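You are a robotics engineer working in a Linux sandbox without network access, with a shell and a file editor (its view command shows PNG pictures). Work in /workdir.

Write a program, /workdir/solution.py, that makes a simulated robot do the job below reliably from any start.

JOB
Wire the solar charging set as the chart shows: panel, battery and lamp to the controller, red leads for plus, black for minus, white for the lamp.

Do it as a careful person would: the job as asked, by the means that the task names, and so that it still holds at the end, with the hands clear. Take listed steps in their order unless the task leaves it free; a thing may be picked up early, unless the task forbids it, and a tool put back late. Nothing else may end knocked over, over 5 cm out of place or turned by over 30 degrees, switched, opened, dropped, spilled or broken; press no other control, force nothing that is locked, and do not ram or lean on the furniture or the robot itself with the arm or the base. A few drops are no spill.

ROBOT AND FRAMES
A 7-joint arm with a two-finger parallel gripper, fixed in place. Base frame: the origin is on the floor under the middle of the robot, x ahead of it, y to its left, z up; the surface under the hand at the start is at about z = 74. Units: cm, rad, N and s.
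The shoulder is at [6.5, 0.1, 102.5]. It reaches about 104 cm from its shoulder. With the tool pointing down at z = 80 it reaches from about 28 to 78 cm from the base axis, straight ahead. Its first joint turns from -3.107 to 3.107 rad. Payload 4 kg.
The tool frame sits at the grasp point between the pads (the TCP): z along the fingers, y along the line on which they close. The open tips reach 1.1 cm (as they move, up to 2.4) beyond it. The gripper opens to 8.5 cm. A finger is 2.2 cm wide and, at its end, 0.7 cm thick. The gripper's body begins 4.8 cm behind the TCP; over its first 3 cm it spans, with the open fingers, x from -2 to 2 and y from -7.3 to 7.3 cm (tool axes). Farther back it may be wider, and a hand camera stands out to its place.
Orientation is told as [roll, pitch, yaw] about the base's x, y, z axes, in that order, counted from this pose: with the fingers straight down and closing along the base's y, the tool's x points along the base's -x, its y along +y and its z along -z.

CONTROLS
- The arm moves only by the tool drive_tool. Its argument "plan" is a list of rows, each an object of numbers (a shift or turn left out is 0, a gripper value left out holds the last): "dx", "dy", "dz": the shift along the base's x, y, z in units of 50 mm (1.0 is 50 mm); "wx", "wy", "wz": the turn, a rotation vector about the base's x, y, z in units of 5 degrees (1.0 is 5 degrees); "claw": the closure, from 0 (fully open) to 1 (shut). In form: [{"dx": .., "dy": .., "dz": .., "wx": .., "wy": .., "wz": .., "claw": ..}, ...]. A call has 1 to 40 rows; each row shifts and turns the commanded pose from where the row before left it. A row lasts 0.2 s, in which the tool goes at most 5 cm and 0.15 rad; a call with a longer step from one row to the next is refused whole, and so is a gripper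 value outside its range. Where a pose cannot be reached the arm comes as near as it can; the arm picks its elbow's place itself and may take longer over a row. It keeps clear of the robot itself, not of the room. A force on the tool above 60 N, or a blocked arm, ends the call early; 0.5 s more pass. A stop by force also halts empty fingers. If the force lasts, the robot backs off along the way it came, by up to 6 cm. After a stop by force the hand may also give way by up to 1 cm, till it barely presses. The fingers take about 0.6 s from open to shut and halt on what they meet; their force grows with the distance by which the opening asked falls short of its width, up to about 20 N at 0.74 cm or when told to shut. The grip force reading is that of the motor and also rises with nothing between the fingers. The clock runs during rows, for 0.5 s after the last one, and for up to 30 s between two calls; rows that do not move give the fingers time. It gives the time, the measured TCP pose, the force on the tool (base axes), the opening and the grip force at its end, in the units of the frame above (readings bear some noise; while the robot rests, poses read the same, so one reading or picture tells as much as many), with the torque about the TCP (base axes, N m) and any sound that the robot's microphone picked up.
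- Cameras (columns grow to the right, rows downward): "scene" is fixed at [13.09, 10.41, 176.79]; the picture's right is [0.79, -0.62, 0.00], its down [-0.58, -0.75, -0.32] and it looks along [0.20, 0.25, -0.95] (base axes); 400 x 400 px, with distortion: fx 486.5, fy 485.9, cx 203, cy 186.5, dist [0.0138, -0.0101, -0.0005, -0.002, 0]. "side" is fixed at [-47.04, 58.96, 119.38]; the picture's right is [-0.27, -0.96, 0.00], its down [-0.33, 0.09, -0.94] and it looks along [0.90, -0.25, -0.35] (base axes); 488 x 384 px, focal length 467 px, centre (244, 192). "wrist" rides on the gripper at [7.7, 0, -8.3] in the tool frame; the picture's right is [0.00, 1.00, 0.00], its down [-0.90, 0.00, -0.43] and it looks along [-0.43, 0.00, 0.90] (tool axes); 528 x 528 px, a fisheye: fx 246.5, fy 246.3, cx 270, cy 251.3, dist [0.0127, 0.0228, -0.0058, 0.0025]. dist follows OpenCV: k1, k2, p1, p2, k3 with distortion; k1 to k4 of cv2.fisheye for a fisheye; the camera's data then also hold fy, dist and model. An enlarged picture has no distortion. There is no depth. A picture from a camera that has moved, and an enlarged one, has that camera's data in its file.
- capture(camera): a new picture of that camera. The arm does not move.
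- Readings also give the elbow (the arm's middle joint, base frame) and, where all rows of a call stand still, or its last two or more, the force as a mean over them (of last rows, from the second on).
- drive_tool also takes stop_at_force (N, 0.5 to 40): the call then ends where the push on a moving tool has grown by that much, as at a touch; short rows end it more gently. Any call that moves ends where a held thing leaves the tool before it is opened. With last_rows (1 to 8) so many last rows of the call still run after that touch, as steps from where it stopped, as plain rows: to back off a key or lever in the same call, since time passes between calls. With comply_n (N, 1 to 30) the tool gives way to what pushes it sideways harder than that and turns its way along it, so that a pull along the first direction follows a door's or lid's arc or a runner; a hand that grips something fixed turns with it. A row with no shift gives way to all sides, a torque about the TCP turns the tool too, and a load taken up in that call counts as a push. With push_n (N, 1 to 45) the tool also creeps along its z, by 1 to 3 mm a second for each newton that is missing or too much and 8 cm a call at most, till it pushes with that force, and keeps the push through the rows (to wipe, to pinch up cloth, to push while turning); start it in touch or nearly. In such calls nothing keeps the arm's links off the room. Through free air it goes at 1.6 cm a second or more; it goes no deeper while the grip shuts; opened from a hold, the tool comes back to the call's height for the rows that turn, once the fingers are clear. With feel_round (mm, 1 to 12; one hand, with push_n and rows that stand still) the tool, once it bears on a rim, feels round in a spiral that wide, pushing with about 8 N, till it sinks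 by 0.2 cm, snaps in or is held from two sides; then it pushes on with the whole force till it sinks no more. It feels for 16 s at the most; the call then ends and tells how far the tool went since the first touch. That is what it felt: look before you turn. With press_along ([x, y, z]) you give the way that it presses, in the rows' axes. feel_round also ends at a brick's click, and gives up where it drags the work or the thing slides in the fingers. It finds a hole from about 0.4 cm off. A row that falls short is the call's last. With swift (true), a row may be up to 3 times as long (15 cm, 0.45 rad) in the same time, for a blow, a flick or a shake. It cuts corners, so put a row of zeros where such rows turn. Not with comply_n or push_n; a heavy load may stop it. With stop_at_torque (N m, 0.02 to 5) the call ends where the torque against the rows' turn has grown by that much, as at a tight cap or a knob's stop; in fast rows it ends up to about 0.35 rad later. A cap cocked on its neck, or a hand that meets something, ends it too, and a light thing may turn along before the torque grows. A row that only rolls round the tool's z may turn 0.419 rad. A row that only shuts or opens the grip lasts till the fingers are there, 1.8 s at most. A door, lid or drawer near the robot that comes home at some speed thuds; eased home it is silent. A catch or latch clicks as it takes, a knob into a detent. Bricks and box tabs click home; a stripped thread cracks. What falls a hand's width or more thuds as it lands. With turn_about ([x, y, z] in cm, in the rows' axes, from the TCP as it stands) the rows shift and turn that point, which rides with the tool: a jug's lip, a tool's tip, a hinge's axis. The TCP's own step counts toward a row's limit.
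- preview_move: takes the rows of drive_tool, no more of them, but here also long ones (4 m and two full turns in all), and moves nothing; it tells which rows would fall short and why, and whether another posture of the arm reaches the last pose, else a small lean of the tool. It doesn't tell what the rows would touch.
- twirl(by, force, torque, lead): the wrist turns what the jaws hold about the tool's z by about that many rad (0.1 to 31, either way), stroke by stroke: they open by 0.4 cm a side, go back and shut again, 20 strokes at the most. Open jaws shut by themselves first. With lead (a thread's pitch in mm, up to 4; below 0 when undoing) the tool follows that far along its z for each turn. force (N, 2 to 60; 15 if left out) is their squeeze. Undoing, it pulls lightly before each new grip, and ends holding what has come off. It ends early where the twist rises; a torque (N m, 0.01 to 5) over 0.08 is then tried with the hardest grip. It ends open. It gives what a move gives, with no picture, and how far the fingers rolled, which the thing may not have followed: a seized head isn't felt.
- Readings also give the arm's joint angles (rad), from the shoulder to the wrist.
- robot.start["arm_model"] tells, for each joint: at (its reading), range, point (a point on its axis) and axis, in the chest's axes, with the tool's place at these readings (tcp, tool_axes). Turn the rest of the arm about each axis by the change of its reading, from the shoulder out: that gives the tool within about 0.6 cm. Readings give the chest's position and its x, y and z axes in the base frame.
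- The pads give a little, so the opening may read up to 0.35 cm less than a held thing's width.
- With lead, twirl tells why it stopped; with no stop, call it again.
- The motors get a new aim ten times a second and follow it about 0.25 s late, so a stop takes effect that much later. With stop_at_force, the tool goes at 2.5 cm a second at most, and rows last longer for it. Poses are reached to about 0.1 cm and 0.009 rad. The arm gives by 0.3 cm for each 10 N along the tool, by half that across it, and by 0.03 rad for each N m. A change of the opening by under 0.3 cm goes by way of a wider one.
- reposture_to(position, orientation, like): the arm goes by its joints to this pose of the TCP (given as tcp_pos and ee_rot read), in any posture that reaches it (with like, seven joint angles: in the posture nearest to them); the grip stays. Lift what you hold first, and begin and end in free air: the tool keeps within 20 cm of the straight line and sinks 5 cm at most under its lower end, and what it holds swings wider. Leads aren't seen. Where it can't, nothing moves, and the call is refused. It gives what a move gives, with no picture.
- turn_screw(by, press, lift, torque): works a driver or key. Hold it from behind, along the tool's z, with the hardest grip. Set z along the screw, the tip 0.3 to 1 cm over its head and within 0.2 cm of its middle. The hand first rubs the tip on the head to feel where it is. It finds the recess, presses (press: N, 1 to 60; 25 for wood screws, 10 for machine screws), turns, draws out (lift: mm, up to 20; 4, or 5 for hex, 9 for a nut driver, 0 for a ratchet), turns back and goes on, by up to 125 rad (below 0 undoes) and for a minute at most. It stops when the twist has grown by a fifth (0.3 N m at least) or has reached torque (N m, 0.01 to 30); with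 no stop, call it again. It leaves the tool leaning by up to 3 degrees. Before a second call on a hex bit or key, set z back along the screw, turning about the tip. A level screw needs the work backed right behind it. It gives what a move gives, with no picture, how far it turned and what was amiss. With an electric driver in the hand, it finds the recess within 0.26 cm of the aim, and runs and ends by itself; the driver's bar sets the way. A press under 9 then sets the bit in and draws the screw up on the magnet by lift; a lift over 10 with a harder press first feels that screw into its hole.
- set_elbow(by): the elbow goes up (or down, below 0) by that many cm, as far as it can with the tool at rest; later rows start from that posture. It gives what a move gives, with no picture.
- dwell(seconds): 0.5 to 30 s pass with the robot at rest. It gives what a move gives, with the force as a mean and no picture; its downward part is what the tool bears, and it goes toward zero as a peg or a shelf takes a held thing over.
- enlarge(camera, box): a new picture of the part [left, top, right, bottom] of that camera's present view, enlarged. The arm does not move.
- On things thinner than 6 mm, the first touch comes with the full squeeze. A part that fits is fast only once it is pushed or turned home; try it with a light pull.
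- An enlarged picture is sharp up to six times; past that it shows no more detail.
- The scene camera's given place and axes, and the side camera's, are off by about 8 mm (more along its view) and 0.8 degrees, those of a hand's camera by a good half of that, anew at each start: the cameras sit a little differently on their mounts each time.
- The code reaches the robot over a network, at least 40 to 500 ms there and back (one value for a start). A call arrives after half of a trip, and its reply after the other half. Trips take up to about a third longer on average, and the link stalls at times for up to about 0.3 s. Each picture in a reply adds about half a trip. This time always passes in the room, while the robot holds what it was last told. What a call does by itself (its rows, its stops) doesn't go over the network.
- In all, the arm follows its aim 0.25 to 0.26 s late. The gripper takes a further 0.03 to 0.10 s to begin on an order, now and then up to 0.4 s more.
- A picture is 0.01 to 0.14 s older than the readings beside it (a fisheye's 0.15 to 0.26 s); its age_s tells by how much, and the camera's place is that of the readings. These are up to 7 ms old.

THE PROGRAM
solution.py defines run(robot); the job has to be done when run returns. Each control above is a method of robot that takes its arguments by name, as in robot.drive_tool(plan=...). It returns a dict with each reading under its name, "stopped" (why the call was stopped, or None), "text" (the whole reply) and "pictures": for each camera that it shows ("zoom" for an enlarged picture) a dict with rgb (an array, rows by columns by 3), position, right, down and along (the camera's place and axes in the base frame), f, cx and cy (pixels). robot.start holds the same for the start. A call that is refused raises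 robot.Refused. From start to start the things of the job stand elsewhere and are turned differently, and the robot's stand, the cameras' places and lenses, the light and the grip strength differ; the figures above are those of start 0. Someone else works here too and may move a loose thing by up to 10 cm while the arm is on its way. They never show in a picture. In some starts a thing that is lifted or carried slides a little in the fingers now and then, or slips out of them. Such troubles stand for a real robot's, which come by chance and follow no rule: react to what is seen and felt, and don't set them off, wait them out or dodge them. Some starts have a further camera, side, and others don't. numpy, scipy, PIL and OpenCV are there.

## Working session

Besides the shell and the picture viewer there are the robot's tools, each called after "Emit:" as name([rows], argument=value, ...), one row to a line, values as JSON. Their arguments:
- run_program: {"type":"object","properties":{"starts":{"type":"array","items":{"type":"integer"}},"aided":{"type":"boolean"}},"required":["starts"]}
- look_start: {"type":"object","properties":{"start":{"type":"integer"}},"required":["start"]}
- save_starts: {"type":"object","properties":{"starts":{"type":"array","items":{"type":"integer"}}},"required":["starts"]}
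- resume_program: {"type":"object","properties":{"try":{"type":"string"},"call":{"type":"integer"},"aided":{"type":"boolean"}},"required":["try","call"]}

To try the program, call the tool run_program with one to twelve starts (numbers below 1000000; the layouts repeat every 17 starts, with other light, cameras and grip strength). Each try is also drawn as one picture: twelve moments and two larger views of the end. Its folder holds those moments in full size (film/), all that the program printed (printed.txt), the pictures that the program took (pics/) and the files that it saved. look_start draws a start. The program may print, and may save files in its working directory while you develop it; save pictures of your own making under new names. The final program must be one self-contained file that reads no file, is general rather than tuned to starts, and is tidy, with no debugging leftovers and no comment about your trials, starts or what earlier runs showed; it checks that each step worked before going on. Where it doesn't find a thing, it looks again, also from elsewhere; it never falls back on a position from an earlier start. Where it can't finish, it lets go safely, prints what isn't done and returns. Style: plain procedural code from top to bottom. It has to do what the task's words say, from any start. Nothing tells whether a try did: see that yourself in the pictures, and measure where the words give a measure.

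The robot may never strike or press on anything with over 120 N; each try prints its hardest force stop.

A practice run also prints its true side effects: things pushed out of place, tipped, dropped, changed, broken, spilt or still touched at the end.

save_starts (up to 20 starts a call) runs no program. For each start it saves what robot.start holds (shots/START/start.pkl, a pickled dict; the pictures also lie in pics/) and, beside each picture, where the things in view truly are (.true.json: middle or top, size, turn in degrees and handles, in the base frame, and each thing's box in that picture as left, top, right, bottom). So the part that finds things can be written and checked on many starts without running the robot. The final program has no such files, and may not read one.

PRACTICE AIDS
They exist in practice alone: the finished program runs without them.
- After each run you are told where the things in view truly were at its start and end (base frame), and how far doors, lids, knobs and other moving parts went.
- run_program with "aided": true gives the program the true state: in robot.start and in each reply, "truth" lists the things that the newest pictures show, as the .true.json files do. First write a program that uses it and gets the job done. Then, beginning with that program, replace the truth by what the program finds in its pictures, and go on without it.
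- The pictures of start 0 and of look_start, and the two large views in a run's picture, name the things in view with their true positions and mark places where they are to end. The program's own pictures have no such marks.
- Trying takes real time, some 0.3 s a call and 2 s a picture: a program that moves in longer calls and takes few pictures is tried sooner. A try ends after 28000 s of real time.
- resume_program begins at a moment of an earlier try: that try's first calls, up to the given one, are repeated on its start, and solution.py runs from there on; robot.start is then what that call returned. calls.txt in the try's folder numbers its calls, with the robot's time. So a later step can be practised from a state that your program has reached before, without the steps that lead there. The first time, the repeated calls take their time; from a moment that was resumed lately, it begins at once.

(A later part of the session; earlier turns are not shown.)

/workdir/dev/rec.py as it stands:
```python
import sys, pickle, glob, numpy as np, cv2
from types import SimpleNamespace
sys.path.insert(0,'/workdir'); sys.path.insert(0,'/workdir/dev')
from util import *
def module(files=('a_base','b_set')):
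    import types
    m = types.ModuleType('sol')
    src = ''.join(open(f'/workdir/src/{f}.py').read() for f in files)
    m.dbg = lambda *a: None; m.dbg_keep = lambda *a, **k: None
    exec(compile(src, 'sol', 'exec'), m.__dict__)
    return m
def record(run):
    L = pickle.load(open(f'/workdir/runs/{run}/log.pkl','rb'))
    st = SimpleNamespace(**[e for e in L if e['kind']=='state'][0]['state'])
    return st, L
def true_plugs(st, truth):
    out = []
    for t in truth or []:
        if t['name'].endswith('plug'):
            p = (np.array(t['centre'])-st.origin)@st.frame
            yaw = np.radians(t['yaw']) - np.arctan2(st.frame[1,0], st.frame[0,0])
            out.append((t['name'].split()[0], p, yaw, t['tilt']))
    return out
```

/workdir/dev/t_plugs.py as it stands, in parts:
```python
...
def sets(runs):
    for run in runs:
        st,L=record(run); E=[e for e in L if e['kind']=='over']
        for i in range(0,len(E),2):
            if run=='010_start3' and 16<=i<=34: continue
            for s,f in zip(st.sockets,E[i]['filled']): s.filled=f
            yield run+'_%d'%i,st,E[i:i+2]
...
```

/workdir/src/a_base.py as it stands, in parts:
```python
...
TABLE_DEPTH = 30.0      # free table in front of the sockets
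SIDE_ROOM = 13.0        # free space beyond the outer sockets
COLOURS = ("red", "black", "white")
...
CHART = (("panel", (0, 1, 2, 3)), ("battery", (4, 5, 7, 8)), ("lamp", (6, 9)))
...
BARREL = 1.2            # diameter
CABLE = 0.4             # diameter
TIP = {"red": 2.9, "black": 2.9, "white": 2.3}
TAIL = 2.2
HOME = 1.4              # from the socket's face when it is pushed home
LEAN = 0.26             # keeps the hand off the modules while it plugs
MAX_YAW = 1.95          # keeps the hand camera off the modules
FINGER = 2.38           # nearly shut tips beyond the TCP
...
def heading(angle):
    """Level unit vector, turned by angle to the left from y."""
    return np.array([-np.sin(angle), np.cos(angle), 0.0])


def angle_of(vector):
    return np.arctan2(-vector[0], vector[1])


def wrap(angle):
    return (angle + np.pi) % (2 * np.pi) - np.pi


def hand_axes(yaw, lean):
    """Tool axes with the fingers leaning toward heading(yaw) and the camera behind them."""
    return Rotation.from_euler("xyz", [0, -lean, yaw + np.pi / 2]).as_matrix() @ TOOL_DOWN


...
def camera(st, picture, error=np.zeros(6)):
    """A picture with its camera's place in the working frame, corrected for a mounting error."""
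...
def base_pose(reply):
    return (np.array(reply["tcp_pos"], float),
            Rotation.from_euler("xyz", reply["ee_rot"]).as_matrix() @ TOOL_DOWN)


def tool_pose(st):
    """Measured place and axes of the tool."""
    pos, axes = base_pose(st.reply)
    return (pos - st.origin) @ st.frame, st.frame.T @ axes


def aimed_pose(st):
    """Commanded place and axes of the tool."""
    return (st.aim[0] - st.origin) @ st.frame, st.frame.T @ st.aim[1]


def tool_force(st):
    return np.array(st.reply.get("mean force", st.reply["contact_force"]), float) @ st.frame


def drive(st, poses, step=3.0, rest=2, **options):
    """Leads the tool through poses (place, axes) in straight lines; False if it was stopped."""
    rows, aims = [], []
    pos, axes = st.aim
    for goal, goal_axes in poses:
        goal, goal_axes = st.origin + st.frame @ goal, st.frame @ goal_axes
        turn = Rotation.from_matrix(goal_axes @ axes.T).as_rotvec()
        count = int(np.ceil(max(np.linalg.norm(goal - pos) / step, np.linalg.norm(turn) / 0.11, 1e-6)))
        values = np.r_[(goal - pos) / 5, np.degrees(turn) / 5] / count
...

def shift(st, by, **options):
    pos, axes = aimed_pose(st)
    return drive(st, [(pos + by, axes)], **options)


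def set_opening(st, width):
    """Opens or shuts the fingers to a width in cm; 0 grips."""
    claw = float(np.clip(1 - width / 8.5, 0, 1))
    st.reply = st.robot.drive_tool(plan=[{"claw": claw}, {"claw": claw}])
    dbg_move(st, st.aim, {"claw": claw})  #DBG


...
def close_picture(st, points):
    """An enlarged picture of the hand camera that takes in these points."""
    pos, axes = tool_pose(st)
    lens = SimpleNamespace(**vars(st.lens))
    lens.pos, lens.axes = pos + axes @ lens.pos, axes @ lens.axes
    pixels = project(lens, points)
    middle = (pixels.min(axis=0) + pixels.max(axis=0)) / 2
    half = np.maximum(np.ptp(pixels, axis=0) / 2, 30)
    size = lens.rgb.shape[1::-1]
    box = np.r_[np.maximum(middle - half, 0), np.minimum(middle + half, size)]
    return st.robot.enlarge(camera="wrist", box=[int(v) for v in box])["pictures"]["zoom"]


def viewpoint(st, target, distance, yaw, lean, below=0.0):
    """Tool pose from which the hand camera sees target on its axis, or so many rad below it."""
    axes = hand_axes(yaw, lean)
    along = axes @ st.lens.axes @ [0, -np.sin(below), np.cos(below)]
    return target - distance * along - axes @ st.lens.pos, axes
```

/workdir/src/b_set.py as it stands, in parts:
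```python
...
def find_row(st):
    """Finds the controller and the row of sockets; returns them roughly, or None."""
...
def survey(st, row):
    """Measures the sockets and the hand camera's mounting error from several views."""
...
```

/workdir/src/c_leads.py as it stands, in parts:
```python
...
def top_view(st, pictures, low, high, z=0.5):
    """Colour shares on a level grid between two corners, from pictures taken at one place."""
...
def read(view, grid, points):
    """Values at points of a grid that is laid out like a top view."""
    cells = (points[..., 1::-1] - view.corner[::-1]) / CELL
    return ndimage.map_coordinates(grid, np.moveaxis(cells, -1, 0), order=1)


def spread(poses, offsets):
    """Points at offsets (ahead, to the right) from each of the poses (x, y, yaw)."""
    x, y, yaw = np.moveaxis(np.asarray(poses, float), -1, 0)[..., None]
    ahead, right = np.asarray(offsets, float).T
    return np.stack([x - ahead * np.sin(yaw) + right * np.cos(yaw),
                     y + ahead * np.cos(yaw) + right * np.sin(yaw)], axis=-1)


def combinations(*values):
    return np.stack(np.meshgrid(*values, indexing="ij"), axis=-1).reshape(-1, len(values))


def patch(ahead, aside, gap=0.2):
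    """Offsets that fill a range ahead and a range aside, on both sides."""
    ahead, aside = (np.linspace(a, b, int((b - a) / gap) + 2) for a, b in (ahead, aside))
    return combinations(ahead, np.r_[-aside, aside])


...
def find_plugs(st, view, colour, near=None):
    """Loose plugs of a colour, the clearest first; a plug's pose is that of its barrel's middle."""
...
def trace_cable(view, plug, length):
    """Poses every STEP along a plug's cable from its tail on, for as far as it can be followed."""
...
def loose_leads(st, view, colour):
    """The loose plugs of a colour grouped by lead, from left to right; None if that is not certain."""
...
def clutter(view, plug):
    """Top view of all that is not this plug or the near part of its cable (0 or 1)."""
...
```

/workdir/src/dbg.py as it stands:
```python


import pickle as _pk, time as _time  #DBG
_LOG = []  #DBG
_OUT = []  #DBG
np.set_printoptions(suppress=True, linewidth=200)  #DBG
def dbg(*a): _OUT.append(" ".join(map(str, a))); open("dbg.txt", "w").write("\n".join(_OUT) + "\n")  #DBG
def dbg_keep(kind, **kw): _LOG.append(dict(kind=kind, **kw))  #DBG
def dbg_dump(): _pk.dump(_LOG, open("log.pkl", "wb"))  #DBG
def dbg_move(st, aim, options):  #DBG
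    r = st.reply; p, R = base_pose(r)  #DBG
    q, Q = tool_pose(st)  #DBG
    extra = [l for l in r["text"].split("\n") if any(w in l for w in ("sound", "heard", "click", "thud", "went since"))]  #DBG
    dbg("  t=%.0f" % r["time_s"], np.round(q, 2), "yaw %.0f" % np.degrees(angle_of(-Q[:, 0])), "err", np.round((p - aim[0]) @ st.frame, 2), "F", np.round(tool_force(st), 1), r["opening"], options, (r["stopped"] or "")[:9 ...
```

```bash
cd /workdir && cat > src/d_work.py <<'E'


# ------------------------------------------------------ choosing the moves

def overview(st, turn=0):
    """Top view of the table in front of the sockets; each turn looks from another place."""
    left, right = st.sockets[0].pos[0] - 11, st.sockets[-1].pos[0] + 10
    middle = (left + right) / 2
    across, back = ((0, 0), (-8, 3), (8, -2), (0, 6))[turn % 4]
    drive(st, [viewpoint(st, np.array([middle + across, -17 - back, 0]), 42, 0, -0.15, 0.28)], step=4, rest=3)
    edges = np.linspace(left, right, 7)
    pictures = [close_picture(st, combinations([edges[i] - 5, edges[i + 2] + 5], [0, -33], [0])) for i in (0, 2, 4)]
    dbg_keep("over", pics=pictures, truth=st.truths[-3:], filled=[s.filled for s in st.sockets], time=st.reply["time_s"])  #DBG
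    view = top_view(st, pictures, (left, -TABLE_DEPTH - 5), (right, 0))
    view.pictures = pictures
    return view


def look_at(st, plug):
    """Looks straight down on a plug; returns the view and the plug as it lies now, or None."""
    x, y = plug.pose[:2]
    axes = hand_axes(0, 0)
    eye = np.array([np.clip(x, st.sockets[0].pos[0] - 5, st.sockets[-1].pos[0] + 3), min(y, -7), 27])
    drive(st, [(eye - axes @ st.lens.pos, axes)], step=4, rest=3)
    picture = close_picture(st, [[x - 13, y, 0], [x + 13, y, 0], [x, y - 13, 0], [x, y + 11, 0]])
    dbg_keep("local", pics=[picture], truth=st.truths[-1:], filled=[s.filled for s in st.sockets], plug=plug.pose, colour=plug.colour, time=st.reply["time_s"])  #DBG
    view = top_view(st, [picture], (x - 14, y - 14), (x + 14, y + 12))
    plugs = find_plugs(st, view, plug.colour, near=plug.pose)
    if not plugs:
        return view, None
    plugs[0].cable = trace_cable(view, plugs[0], 14)
    return view, plugs[0]


def hand_clear(st, poses, lean, width):
    """At which poses of the pads on the table the hand stays off the modules, the plugs in them and the sides."""
    back = np.tan(lean)
    corners = [(1.2, width / 2 + 0.8), (2.2 - 7 * back, 6.8), (-2.2 - 7 * back, 6.8), (-10.5 - 7 * back, 3)]
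    x, y = np.moveaxis(spread(poses, [(a, side * b) for a, b in corners for side in (-1, 1)]), -1, 0)
    clear = ((y < -1.2) & (x > st.sockets[0].pos[0] - SIDE_ROOM) & (x < st.sockets[-1].pos[0] + SIDE_ROOM)).all(axis=-1)
    x, y = np.moveaxis(spread(poses, patch(np.array([-1.5, 1.5]) - 3.6 * back, (0, width / 2 + 2), 0.8)), -1, 0)
    for socket in st.sockets:
        if socket.filled:
            clear &= ~((abs(x - socket.pos[0]) < 0.9) & (y > -HOME - TAIL - 0.6)).any(axis=-1)
    return clear & (abs(poses[..., 2]) <= MAX_YAW)


def hand_pose(pose, lean, lift=0.0):
    """Tool pose with the pads round a barrel at a pose on the table, or so much above it."""
    axes = hand_axes(pose[2], lean)
    height = FINGER * np.cos(lean) + 1.1 * np.sin(lean)
    return np.r_[pose[:2], height + lift] - (height - BARREL / 2) * np.tan(lean) * heading(pose[2]), axes


def grips(st, view, plug):
    """Ways to take hold of a plug, the best first; with some of them it can only be laid elsewhere."""
    mess = clutter(view, plug)
    spots = [(ahead, BARREL, LEAN, 0.3 * i) for i, ahead in enumerate((-0.25, -0.6))]
    spots += [(ahead, BARREL, 0.0, 1.2 + 0.2 * abs(ahead)) for ahead in (0, 0.8, -0.8, 1.5, -1.5)]
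    spots = [(np.r_[spread(plug.pose, [(ahead, 0)])[0], plug.pose[2]], *rest) for ahead, *rest in spots]
    spots += [(pose, CABLE, 0.0, 2.5 + 0.15 * i) for i, pose in enumerate(plug.cable[3:20])]
    found = []
    for pose, thickness, lean, base in spots:
        pose = np.r_[pose[:2], wrap(pose[2])]
        tried = sum(np.linalg.norm(pose[:2] - at[:2]) < 0.6 and lean == with_lean for at, with_lean in st.failures)
        for reverse in (0,) if lean else (0, np.pi):
            pads = np.r_[pose[:2], wrap(pose[2] + reverse)]
            for width, tight in ((thickness + 1.2, 0.0), (thickness + 0.7, 0.4)):
                under, between = (read(view, mess, spread(pads, patch((-1.3, 1.3), aside, 0.1))).mean()
                                  for aside in ((width / 2 - 0.1, width / 2 + 0.9), (0, width / 2)))
                cost = base + tight + 0.1 * reverse + 2 * tried + 70 * under
                cost += between * (6 if thickness == BARREL and not lean else 40)
                if hand_clear(st, pads, lean, width):
                    found.append(SimpleNamespace(pads=pads, lean=lean, thickness=thickness, width=width, cost=cost))
    return sorted(found, key=lambda grip: grip.cost)


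def free_places(st, view, plug, grip, socket):
    """Poses of the pads that lay a plug where it can be taken for plugging, the best first."""
    moves = combinations(np.arange(-8, 8.1), np.arange(-8, 8.1), [0, -0.5, 0.5, -1.0, 1.0, -1.4, 1.4])
    moves = moves[np.linalg.norm(moves[:, :2], axis=1) > 2.5]
    pads = grip.pads[:2] + moves[:, :2]
    reach = np.linalg.norm(plug.pose[:2] - grip.pads[:2])
    if grip.thickness == CABLE:
        trailing = plug.pose[:2] - pads
        pulled = (np.linalg.norm(trailing, axis=1) > reach) & (moves[:, 2] == 0)
        pads, yaws = pads[pulled], angle_of(trailing[pulled].T)
    else:
        yaws = moves[:, 2]
        reach = (plug.pose[:2] - grip.pads[:2]) @ heading(plug.pose[2])[:2]
    laid = np.c_[spread(np.c_[pads, yaws], [(reach, 0)])[:, 0], yaws]
    pads = np.c_[pads, grip.pads[2] + wrap(yaws - plug.pose[2])]
    mess = clutter(view, plug)
    cost = (60 * read(view, mess, spread(laid, patch((-2.2, 2.8), (0, 2.4), 0.25))).mean(axis=1)
            + 10 * read(view, mess, spread(laid, patch((-3, 3.5), (0, 3.3), 0.3))).mean(axis=1)
            + 30 * read(view, mess, spread(pads, patch((-1.4, 1.4), (0, 1.8), 0.25))).mean(axis=1)
            + 0.12 * np.linalg.norm(pads[:, :2] - grip.pads[:2], axis=1) + 0.6 * abs(yaws)
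            + 0.06 * np.linalg.norm(laid[:, :2] - socket.pos[:2], axis=1)
            + 5 * ~hand_clear(st, laid, LEAN, 3.5) + np.maximum(laid[:, 1] + 6.5, 0) + np.maximum(-22 - laid[:, 1], 0))
    allowed = hand_clear(st, pads, grip.lean, grip.width) & (pads[:, 1] > -TABLE_DEPTH)
    return pads[allowed][np.argsort(cost[allowed])]


def next_move(st, view, sockets):
    """The plug to go next into one of these sockets, and that socket; None if the leads are not made out."""
    loose = [plug.pose for colour in COLOURS for plug in find_plugs(st, view, colour) if plug.fit > 1]
    moves = []
    for colour in COLOURS:
        ends = [socket for socket in sockets if socket.colour == colour]
        empty = [socket for socket in ends if not socket.filled]
        leads = loose_leads(st, view, colour) if empty else None
        lead = next((lead for lead in leads or () if len(lead) == len(empty)), None)
        if lead is None:
            continue
        mean_yaw = angle_of(sum(heading(plug.pose[2]) for plug in lead))
        lead = sorted(lead, key=lambda plug: plug.pose[:2] @ [np.cos(mean_yaw), np.sin(mean_yaw)])
        for plug, socket in zip(lead, empty):
            plug.cable = trace_cable(view, plug, 14)
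            options = grips(st, view, plug)
            cost = 4 * min(options[0].cost, 5) if options else 40
            cost += 8 * sum(abs(x - socket.pos[0]) < 2.3 and y > -15 and np.hypot(*(plug.pose[:2] - (x, y))) > 0.5
                            for x, y, _ in loose)
            if len(lead) == 2:
                partner, outward = (lead[1], -1) if plug is lead[0] else (lead[0], 1)
                cost += 0.5 * np.linalg.norm(plug.pose[:2] - socket.pos[:2])
                cost += 15 * ((socket.pos[0] - partner.pose[0]) * outward < 2.3)
            moves.append((cost, plug, socket))
    dbg("moves", [(round(c, 1), p.colour, np.round(p.pose, 1).tolist(), round(p.fit, 2), round(s.pos[0])) for c, p, s in moves])  #DBG
    return min(moves, key=lambda move: move[0])[1:] if moves else None


# ------------------------------------------------------- handling the plugs

def reachable(st, poses):
    rows, _ = plan_rows(st, poses, 20.0)
    text = st.robot.preview_move(plan=rows)["text"]
    dbg("preview", text[:200].replace("\n", " | "))  #DBG
    return "short" not in text


def settle(st, pos):
    """Takes out what the arm is off from a place."""
    for _ in range(2):
        error = pos - tool_pose(st)[0]
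        if np.linalg.norm(error) > 0.15:
            shift(st, error)


def touch_down(st, pads, lean):
    """Lowers the fingers at a pose till they touch, and eases off; returns how far above the table that was."""
    level = hand_pose(pads, lean)[0][2]
    if shift(st, (level + 1.0 - aimed_pose(st)[0][2]) * Z, step=0.5, rest=0, stop_at_force=3):
        shift(st, -1.5 * Z, step=0.2, rest=0, stop_at_force=3)
    height = tool_pose(st)[0][2] - level
    shift(st, 0.13 * Z)
    return height


def let_go(st, width):
    """Opens the fingers and draws them away."""
    set_opening(st, width)
    pos, axes = aimed_pose(st)
    drive(st, [(pos - 2.5 * axes[:, 2], axes)], step=1.0, rest=0)
    shift(st, max(11 - aimed_pose(st)[0][2], 0) * Z, rest=0)


def holds(st, thickness):
    return thickness - 0.25 < st.reply["opening"] < thickness + 0.2


def take(st, grip):
    """Takes hold of a plug or its cable on the table; False, with the hand clear, if that failed."""
    pos, axes = hand_pose(grip.pads, grip.lean, 5.5)
    set_opening(st, grip.width)
    drive(st, [(np.r_[pos[:2], 15], axes), (pos, axes)])
    settle(st, pos)
    height = touch_down(st, grip.pads, grip.lean)
    off = np.linalg.norm((tool_pose(st)[0] - pos)[:2])
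    if height < 0.26 and off < 0.5:
        set_opening(st, 0)
    dbg("take: height %.2f off %.2f opening %.2f" % (height, off, st.reply["opening"]))  #DBG
    if holds(st, grip.thickness):
        return True
    st.failures.append((grip.pads, grip.lean))
    let_go(st, grip.width)
    return False


def lay_down(st, grip, pads):
    """Carries what the fingers hold just above the table to a pose and leaves it there."""
    pos, axes = aimed_pose(st)
    goal, goal_axes = hand_pose(pads, grip.lean, 2.5 if grip.thickness == BARREL else 1.2)
    goal[2] = max(goal[2], pos[2])
    yaws = np.linspace(angle_of(-axes[:, 0]), pads[2], 5)
    way = [(np.r_[xy, goal[2]], hand_axes(yaw, grip.lean)) for xy, yaw in zip(np.linspace(pos[:2], goal[:2], 5), yaws)]
    drive(st, way, step=0.5, stop_at_force=4)
    touch_down(st, pads, grip.lean)
    let_go(st, grip.width)


def push_home(st, socket, barrel):
    """Pushes the held plug into the socket before it; returns whether it snapped in and how far it is from home."""
    def gap():
        pos, axes = tool_pose(st)
        return socket.pos[1] - HOME - (pos + axes @ barrel)[1]

    st.heard = ""
    shift(st, (gap() + 0.3) * Y, step=0.2, rest=0, stop_at_force=6)
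    first = gap()  #DBG
    if 0.6 < gap() < 2.2:
        st.reply = st.robot.drive_tool(plan=[{"dx": 0.0}] * 3, push_n=12, feel_round=5,
                                       press_along=st.frame[:, 1].tolist())
        note_reply(st)
        st.aim = base_pose(st.reply)
        dbg_move(st, st.aim, "feel")  #DBG
    if gap() < 1.0:
        shift(st, (max(gap(), 0) + 1.2) * Y, step=0.15, rest=3, stop_at_force=17)
    dbg("push: first %.2f gap %.2f heard %r" % (first, gap(), st.heard))  #DBG
    return "snap" in st.heard, gap()


def is_fast(st):
    """Tries the held plug with a light pull."""
    before = tool_pose(st)[0][1]
    shift(st, -0.7 * Y, step=0.1, rest=0, stop_at_force=3)
    dbg("pull: moved %.2f" % (before - tool_pose(st)[0][1]))  #DBG
    return before - tool_pose(st)[0][1] < 0.15


def regrip(st, socket, gap):
    """Grips a plug that sticks in its socket, gap short of home; returns its barrel's place in the tool."""
    barrel = socket.pos - (HOME + gap) * Y
    pos, axes = hand_pose(np.r_[barrel[0], barrel[1] - 0.3, 0], LEAN, barrel[2] - BARREL / 2 - 0.1)
    set_opening(st, BARREL + 1.0)
    drive(st, [(pos, axes)], step=0.4, stop_at_force=4)
    set_opening(st, 0)
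    return (barrel - tool_pose(st)[0]) @ axes


def seat(st, socket, barrel):
    """Pushes the held plug home, gripping it anew if it sticks; True once it is fast."""
    for last in (False, False, True):
        snapped, gap = push_home(st, socket, barrel)
        if (snapped or last and abs(gap) < 0.15) and is_fast(st):
            return True
        if last or gap > TIP[socket.colour] - HOME - 0.5:
            return False
        barrel = regrip(st, socket, 0.5)
        if not holds(st, BARREL):
            return False


def plug_in(st, view, plug, grip, socket):
    """Carries the held plug to its socket and seats it; lays it down again if that fails."""
    pos, axes = tool_pose(st)
    barrel = (np.r_[plug.pose[:2], BARREL / 2] - pos) @ axes * [1, 0, 1]
    square = hand_axes(0, LEAN)
    front = socket.pos - (TIP[plug.colour] + 1.0) * Y - square @ barrel
    high = front[2] + 1.5
    way = [(np.r_[pos[:2], high], axes), (np.r_[pos[0], min(pos[1], -7.5), high], square),
           (np.r_[front[0], front[1] - 1.0, high], square), (front, square)]
    if drive(st, way, step=0.5, stop_at_force=4) and holds(st, BARREL):
        settle(st, front)
        dbg_hand(st, barrel, plug.colour)  #DBG
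        socket.filled = seat(st, socket, barrel)
        if not socket.filled:
            drive(st, [(front, square), (front - 2.5 * Y + 1.5 * Z, square)], step=0.5, stop_at_force=15)
    if not socket.filled and st.reply["opening"] > 0.3:
        pos, axes = tool_pose(st)
        spots = combinations(pos[0] + np.arange(-6, 6.1), np.arange(min(pos[1], -7), -18, -1.0), [0])
        cost = (60 * read(view, clutter(view, plug), spread(spots, patch((-2.2, 2.8), (0, 2.6), 0.25))).mean(axis=1)
                + 0.12 * np.linalg.norm(spots[:, :2] - pos[:2], axis=1) + 50 * ~hand_clear(st, spots, LEAN, 3.5))
        lay_down(st, grip, spots[np.argmin(cost)])
    else:
        let_go(st, BARREL + 1.2)


def move_plug(st, whole_view, plug, socket):
    """Plugs a plug in or, where it cannot be gripped for that, lays it in a better place."""
    view, plug = look_at(st, plug)
    for grip in grips(st, view, plug)[:8] if plug else ():
        places = [grip.pads] if grip.lean else free_places(st, view, plug, grip, socket)[:1]
        dbg("grip", np.round(plug.pose, 2), round(plug.fit, 2), grip, np.round(places, 1))  #DBG
        if len(places) and reachable(st, [hand_pose(pads, grip.lean) for pads in (grip.pads, places[0])]):
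            st.story += " %s%s" % (plug.colour[0], round(socket.pos[0]) if grip.lean else "~" if grip.thickness == BARREL else "~c")  #DBG
            if not take(st, grip):
                st.story += "x"  #DBG
                return
            if grip.lean:
                plug_in(st, whole_view, plug, grip, socket)
                st.story += "" if socket.filled else "!"  #DBG
            else:
                lay_down(st, grip, places[0])
            return
    st.story += " ?"  #DBG


def run(robot):
    pos, axes = base_pose(robot.start)
    st = SimpleNamespace(robot=robot, reply=robot.start, aim=(pos, axes), origin=pos, frame=axes,
                         cam_error=np.zeros(6), heard="", failures=[])
    st.truths, st.story = [], ""  #DBG
    st.lens = camera(st, robot.start["pictures"]["wrist"])
    row = find_row(st)
    if not row or not survey(st, row):
        print("Not done: the sockets were not found.")
        return
    dbg_keep("state", state={k: v for k, v in vars(st).items() if k not in ("robot", "truths")})  #DBG
    try:  #DBG
      for name, numbers in CHART:
        sockets = [st.sockets[number] for number in numbers]
        turn = 0
        for _ in range(14):
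            if all(socket.filled for socket in sockets):
                break
            view = overview(st, turn)
            move = next_move(st, view, sockets)
            turn = 0 if move else turn + 1
            if move:
                move_plug(st, view, *move)
            else: st.story += " -"  #DBG
        else:
            break
      overview(st)
    finally:  #DBG
        print(st.story, [int(s.filled) for s in st.sockets])  #DBG
        dbg_dump()  #DBG
E
python3 - <<'E'
p='/workdir/src/a_base.py'; s=open(p).read()
a=s.index('def drive('); b=s.index('def shift(')
s=s[:a]+'''def note_reply(st):
    st.heard += " ".join(line for line in st.reply["text"].splitlines() if line.startswith("heard"))


def plan_rows(st, poses, step):
    """Rows that lead through poses (place, axes) in straight lines, and the pose after each."""
    rows, aims = [], []
    pos, axes = st.aim
    for goal, goal_axes in poses:
        goal, goal_axes = st.origin + st.frame @ goal, st.frame @ goal_axes
        turn = Rotation.from_matrix(goal_axes @ axes.T).as_rotvec()
        count = int(np.ceil(max(np.linalg.norm(goal - pos) / step, np.linalg.norm(turn) / 0.11, 1e-6)))
        values = np.r_[(goal - pos) / 5, np.degrees(turn) / 5] / count
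        for i in range(1, count + 1):
            rows.append(dict(zip(("dx", "dy", "dz", "wx", "wy", "wz"), map(float, values))))
            aims.append((pos + (goal - pos) * i / count,
                         Rotation.from_rotvec(turn * i / count).as_matrix() @ axes))
        pos, axes = goal, goal_axes
    return rows, aims


def drive(st, poses, step=3.0, rest=2, **options):
    """Leads the tool through poses and lets it rest for some rows; False if it was stopped."""
    rows, aims = plan_rows(st, poses, step)
    rows += [{"dx": 0.0}] * rest
    aims += aims[-1:] * rest
    for first in range(0, len(rows), 40):
        st.reply = st.robot.drive_tool(plan=rows[first:first + 40], **options)
        note_reply(st)
        dbg_move(st, aims[first:first + 40][-1], options)  #DBG
        if st.reply["stopped"]:
            st.aim = base_pose(st.reply)
            return False
        st.aim = aims[first:first + 40][-1]
    pos, axes = base_pose(st.reply)
    if np.linalg.norm(tool_force(st)) < 1.5 and rest >= 2:
        if np.linalg.norm(pos - st.aim[0]) > 0.25:
            st.aim = pos, st.aim[1]
        if Rotation.from_matrix(axes @ st.aim[1].T).magnitude() > 0.02:
            st.aim = st.aim[0], axes
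    return True


'''+s[b:]
s=s.replace('''    return st.robot.enlarge(camera="wrist", box=[int(v) for v in box])["pictures"]["zoom"]''','''    reply = st.robot.enlarge(camera="wrist", box=[int(v) for v in box])
    st.truths.append(reply.get("truth"))  #DBG
    return reply["pictures"]["zoom"]''')
open(p,'w').write(s)
p='/workdir/src/dbg.py'; s=open(p).read()
s=s.replace('(r["stopped"] or "")[:90], extra','(r["stopped"] or "")[:60].replace("the force on the tool changed by as much","FORCE"), extra')
s+='''def dbg_hand(st, barrel, colour):  #DBG
    pos, axes = tool_pose(st); c = pos + axes @ barrel  #DBG
    dbg_keep("front", pic=close_picture(st, [c + 4.5 * Y, c - 3.5 * Y]), truth=st.truths[-1], tool=(pos, axes), barrel=barrel, colour=colour, time=st.reply["time_s"])  #DBG
'''
open(p,'w').write(s)
E
cat > build.sh <<'E'
cd /workdir && cat src/a_base.py src/b_set.py src/c_leads.py src/dbg.py src/d_work.py > solution.py && python3 -m pyflakes solution.py 2>/dev/null; python3 -c "import ast;ast.parse(open('solution.py').read())"
E
sh build.sh; cat > dev/t_plan.py <<'E'
from rec import *
from t_plugs import sets
import time
S = module(('a_base','b_set','c_leads','d_work'))
S.dbg=print
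for name,st,E in sets(sys.argv[1:2]):
    if name not in sys.argv[2:]: continue
    st.failures=[]; t0=time.time()
    v=S.top_view(st,[e['pic'] for e in E],(st.sockets[0].pos[0]-11,-35),(st.sockets[-1].pos[0]+10,0))
    for nm,nums in S.CHART:
        so=[st.sockets[i] for i in nums]
        if all(s.filled for s in so): continue
        m=S.next_move(st,v,so)
        if m:
            g=S.grips(st,v,m[0])[0]; print(g)
            if not g.lean: print(S.free_places(st,v,m[0],g,m[1])[:2])
        break
    print(name,time.time()-t0)
E
cd dev; python3 t_plan.py 010_start3 010_start3_0 010_start3_6 010_start3_12;  python3 t_plan.py 010_start0 010_start0_6; grep -h preview ../runs/*/calls.txt | head -2; grep -rh -i -A3 "short" ../runs/00[2-7]*/printed.txt | head -8 | cut -c1-300
```

```text
moves [(np.float64(4.6), 'red', [-21.9, -9.0, -0.3], np.float32(1.31), -20), (np.float64(14.7), 'red', [-15.4, -10.9, -0.3], np.float32(1.4), -8), (np.float64(13.4), 'black', [-9.0, -8.2, 0.5], np.float32(1.27), -16), (np.float64(2.6), 'black', [-2.9, -5.0, 0.5], np.float32(1.26), -4)]
namespace(pads=array([-2.74079926, -5.241878  ,  0.47887902]), lean=0.26, thickness=1.2, width=2.4, cost=np.float32(0.0))
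010_start3_0 14.074762344360352
moves [(np.float64(14.8), 'black', [-10.0, -7.6, 0.2], np.float32(0.85), -16)]
namespace(pads=array([ -7.55304688, -14.90262059,   0.41343951]), lean=0.0, thickness=0.4, width=1.6, cost=np.float32(3.7))
[[ -2.55304688 -21.90262059   0.66207592]
 [ -0.55304688 -20.90262059   0.79973246]]
010_start3_6 7.546284198760986
moves [(np.float64(7.2), 'red', [24.1, -18.4, -2.0], np.float32(1.45), 0), (np.float64(34.9), 'black', [17.0, -12.5, 0.6], np.float32(1.28), 4), (np.float64(4.2), 'black', [22.1, -8.1, 0.7], np.float32(1.37), 20)]
namespace(pads=array([22.30281446, -8.29307881,  0.68831853]), lean=0.26, thickness=1.2, width=2.4, cost=np.float32(0.0))
010_start3_12 5.081265449523926
moves [(np.float64(5.6), 'black', [-4.6, -6.9, -0.7], np.float32(1.22), -19)]
namespace(pads=array([-4.74281712, -7.12921214, -0.71231853]), lean=0.26, thickness=1.2, width=1.9, cost=np.float32(1.3905276))
010_start0_6 8.694234132766724
```

```bash
cd /workdir && ls && cat build.sh && wc -l src/*.py && cat src/a_base.py
```

```text
build.sh
dev
pics
runs
shots
solution.py
src
start0
view
cd /workdir && cat src/a_base.py src/b_set.py src/c_leads.py src/dbg.py src/d_work.py > solution.py && python3 -m pyflakes solution.py 2>/dev/null; python3 -c "import ast;ast.parse(open('solution.py').read())"
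  229 src/a_base.py
  192 src/b_set.py
  191 src/c_leads.py
  327 src/d_work.py
   17 src/dbg.py
  161 src/z_aided.py
   26 src/z_survey.py
 1143 total
"""Wires the solar charging set: panel, battery and lamp to the controller.

All work is done in the set's own frame (cm): x to the right along the row of
sockets, y into the modules' front faces, z up from the table.
"""
from types import SimpleNamespace

import cv2
import numpy as np
from scipy import ndimage
from scipy.optimize import least_squares
from scipy.spatial.transform import Rotation

TABLE_Z = 74.0          # base frame; refined from the sockets
SOCKET_Z = 4.2          # sockets above the table
LOOK_Z = 35.0           # height of the hand while it searches
DISC_R = 0.95           # coloured disc round a socket
TABLE_DEPTH = 30.0      # free table in front of the sockets
SIDE_ROOM = 13.0        # free space beyond the outer sockets
COLOURS = ("red", "black", "white")
# The chart, in sockets counted from the left: panel + -, controller's panel + -,
# battery + - and lamp, battery + -, lamp.
CHART = (("panel", (0, 1, 2, 3)), ("battery", (4, 5, 7, 8)), ("lamp", (6, 9)))

# A plug, measured from the middle of its barrel.
BARREL = 1.2            # diameter
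CABLE = 0.4             # diameter
TIP = {"red": 2.9, "black": 2.9, "white": 2.3}
TAIL = 2.2
HOME = 1.4              # from the socket's face when it is pushed home

LEAN = 0.26             # keeps the hand off the modules while it plugs
MAX_YAW = 1.95          # keeps the hand camera off the modules
FINGER = 2.38           # nearly shut tips beyond the TCP
CELL = 0.1              # grid of the top views
STEP = 0.5              # between the points of a traced cable
TOOL_DOWN = np.diag([-1.0, 1.0, -1.0])
X, Y, Z = np.eye(3)


# ---------------------------------------------------------------- geometry

def heading(angle):
    """Level unit vector, turned by angle to the left from y."""
    return np.array([-np.sin(angle), np.cos(angle), 0.0])


def angle_of(vector):
    return np.arctan2(-vector[0], vector[1])


def wrap(angle):
    return (angle + np.pi) % (2 * np.pi) - np.pi


def hand_axes(yaw, lean):
    """Tool axes with the fingers leaning toward heading(yaw) and the camera behind them."""
    return Rotation.from_euler("xyz", [0, -lean, yaw + np.pi / 2]).as_matrix() @ TOOL_DOWN


def project(cam, points):
    """Pixels at which a camera sees points."""
    c = (np.asarray(points, float) - cam.pos) @ cam.axes
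    if cam.model == "fisheye":
        r = np.hypot(c[..., 0], c[..., 1]) + 1e-9
        t = np.arctan2(r, c[..., 2])
        scale = t * (1 + sum(k * t ** (2 * i + 2) for i, k in enumerate(cam.dist))) / r
    else:
        scale = 1 / np.maximum(c[..., 2], 1e-6)
    return c[..., :2] * scale[..., None] * cam.f + cam.centre


def sight_lines(cam, pixels):
    """Unit directions in which a camera sees pixels."""
    pixels = np.asarray(pixels, float).reshape(-1, 1, 2)
    matrix = np.array([[cam.f[0], 0, cam.centre[0]], [0, cam.f[1], cam.centre[1]], [0, 0, 1]])
    undo = cv2.fisheye.undistortPoints if cam.model == "fisheye" else cv2.undistortPoints
    flat = undo(pixels, matrix, cam.dist).reshape(-1, 2)
    lines = np.c_[flat, np.ones(len(flat))] @ cam.axes.T
    return lines / np.linalg.norm(lines, axis=1, keepdims=True)


def on_level(cam, pixels, z):
    """Points at height z that a camera sees at pixels."""
    lines = sight_lines(cam, pixels)
    return cam.pos + lines * (z - cam.pos[2]) / np.minimum(lines[:, 2:], -1e-3)


def sample(cam, points, image=None):
    """The picture's values at a grid of points; nan outside of it."""
    pixels = project(cam, points).astype(np.float32)
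    return cv2.remap(cam.rgb if image is None else image, pixels[..., 0], pixels[..., 1],
                     cv2.INTER_LINEAR, borderMode=cv2.BORDER_CONSTANT, borderValue=(np.nan,) * 3)


def camera(st, picture, error=np.zeros(6)):
    """A picture with its camera's place in the working frame, corrected for a mounting error."""
    axes = np.array([picture["right"], picture["down"], picture["along"]], float).T
    pos = np.asarray(picture["position"], float) + axes @ error[:3]
    axes = axes @ Rotation.from_rotvec(error[3:]).as_matrix()
    return SimpleNamespace(
        rgb=np.asarray(picture["rgb"], np.float32), model=picture.get("model"),
        pos=(pos - st.origin) @ st.frame, axes=st.frame.T @ axes,
        f=np.array([picture["f"], picture.get("fy", picture["f"])], float),
        centre=np.array([picture["cx"], picture["cy"]], float),
        dist=np.asarray(picture.get("dist", np.zeros(4)), float))


def set_frame(st, origin, yaw):
    """Moves the working frame to a place and turn given in the present one."""
    st.origin = st.origin + st.frame @ origin
    st.frame = st.frame @ Rotation.from_rotvec(yaw * Z).as_matrix()


# --------------------------------------------------------------------- arm

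def base_pose(reply):
    return (np.array(reply["tcp_pos"], float),
            Rotation.from_euler("xyz", reply["ee_rot"]).as_matrix() @ TOOL_DOWN)


def tool_pose(st):
    """Measured place and axes of the tool."""
    pos, axes = base_pose(st.reply)
    return (pos - st.origin) @ st.frame, st.frame.T @ axes


def aimed_pose(st):
    """Commanded place and axes of the tool."""
    return (st.aim[0] - st.origin) @ st.frame, st.frame.T @ st.aim[1]


def tool_force(st):
    return np.array(st.reply.get("mean force", st.reply["contact_force"]), float) @ st.frame


def note_reply(st):
    st.heard += " ".join(line for line in st.reply["text"].splitlines() if line.startswith("heard"))


def plan_rows(st, poses, step):
    """Rows that lead through poses (place, axes) in straight lines, and the pose after each."""
    rows, aims = [], []
    pos, axes = st.aim
    for goal, goal_axes in poses:
        goal, goal_axes = st.origin + st.frame @ goal, st.frame @ goal_axes
        turn = Rotation.from_matrix(goal_axes @ axes.T).as_rotvec()
        count = int(np.ceil(max(np.linalg.norm(goal - pos) / step, np.linalg.norm(turn) / 0.11, 1e-6)))
        values = np.r_[(goal - pos) / 5, np.degrees(turn) / 5] / count
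        for i in range(1, count + 1):
            rows.append(dict(zip(("dx", "dy", "dz", "wx", "wy", "wz"), map(float, values))))
            aims.append((pos + (goal - pos) * i / count,
                         Rotation.from_rotvec(turn * i / count).as_matrix() @ axes))
        pos, axes = goal, goal_axes
    return rows, aims


def drive(st, poses, step=3.0, rest=2, **options):
    """Leads the tool through poses and lets it rest for some rows; False if it was stopped."""
    rows, aims = plan_rows(st, poses, step)
    rows += [{"dx": 0.0}] * rest
    aims += aims[-1:] * rest
    for first in range(0, len(rows), 40):
        st.reply = st.robot.drive_tool(plan=rows[first:first + 40], **options)
        note_reply(st)
        dbg_move(st, aims[first:first + 40][-1], options)  #DBG
        if st.reply["stopped"]:
            st.aim = base_pose(st.reply)
            return False
        st.aim = aims[first:first + 40][-1]
    pos, axes = base_pose(st.reply)
    if np.linalg.norm(tool_force(st)) < 1.5 and rest >= 2:
        if np.linalg.norm(pos - st.aim[0]) > 0.25:
            st.aim = pos, st.aim[1]
        if Rotation.from_matrix(axes @ st.aim[1].T).magnitude() > 0.02:
            st.aim = st.aim[0], axes
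    return True


def shift(st, by, **options):
    pos, axes = aimed_pose(st)
    return drive(st, [(pos + by, axes)], **options)


def set_opening(st, width):
    """Opens or shuts the fingers to a width in cm; 0 grips."""
    claw = float(np.clip(1 - width / 8.5, 0, 1))
    st.reply = st.robot.drive_tool(plan=[{"claw": claw}, {"claw": claw}])
    dbg_move(st, st.aim, {"claw": claw})  #DBG


def turn_wrist_over(st, pos, axes):
    """Goes to a pose with joint 6 bent backward, which leaves joint 7 room to turn both ways."""
    pos, axes = st.origin + st.frame @ pos, st.frame @ axes
    angles = Rotation.from_matrix(axes @ TOOL_DOWN).as_euler("xyz")
    like = [float(np.arctan2(pos[1], pos[0] - 6.5)) + 0.3, 0.3, 0.3, 1.6, 2.7, -1.2, 0.0]
    try:
        st.reply = st.robot.reposture_to(position=pos.tolist(), orientation=angles.tolist(), like=like)
    except st.robot.Refused:
        return False
    st.aim = base_pose(st.reply)
    dbg_move(st, st.aim, {"reposture": like})  #DBG
    return st.reply["joint angles"][5] < 0 < st.reply["joint angles"][4]


def wrist_picture(st):
    return st.robot.capture(camera="wrist")["pictures"]["wrist"]


def close_picture(st, points):
    """An enlarged picture of the hand camera that takes in these points."""
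    pos, axes = tool_pose(st)
    lens = SimpleNamespace(**vars(st.lens))
    lens.pos, lens.axes = pos + axes @ lens.pos, axes @ lens.axes
    pixels = project(lens, points)
    middle = (pixels.min(axis=0) + pixels.max(axis=0)) / 2
    half = np.maximum(np.ptp(pixels, axis=0) / 2, 30)
    size = lens.rgb.shape[1::-1]
    box = np.r_[np.maximum(middle - half, 0), np.minimum(middle + half, size)]
    reply = st.robot.enlarge(camera="wrist", box=[int(v) for v in box])
    st.truths.append(reply.get("truth"))  #DBG
    return reply["pictures"]["zoom"]


def viewpoint(st, target, distance, yaw, lean, below=0.0):
    """Tool pose from which the hand camera sees target on its axis, or so many rad below it."""
    axes = hand_axes(yaw, lean)
    along = axes @ st.lens.axes @ [0, -np.sin(below), np.cos(below)]
    return target - distance * along - axes @ st.lens.pos, axes
```

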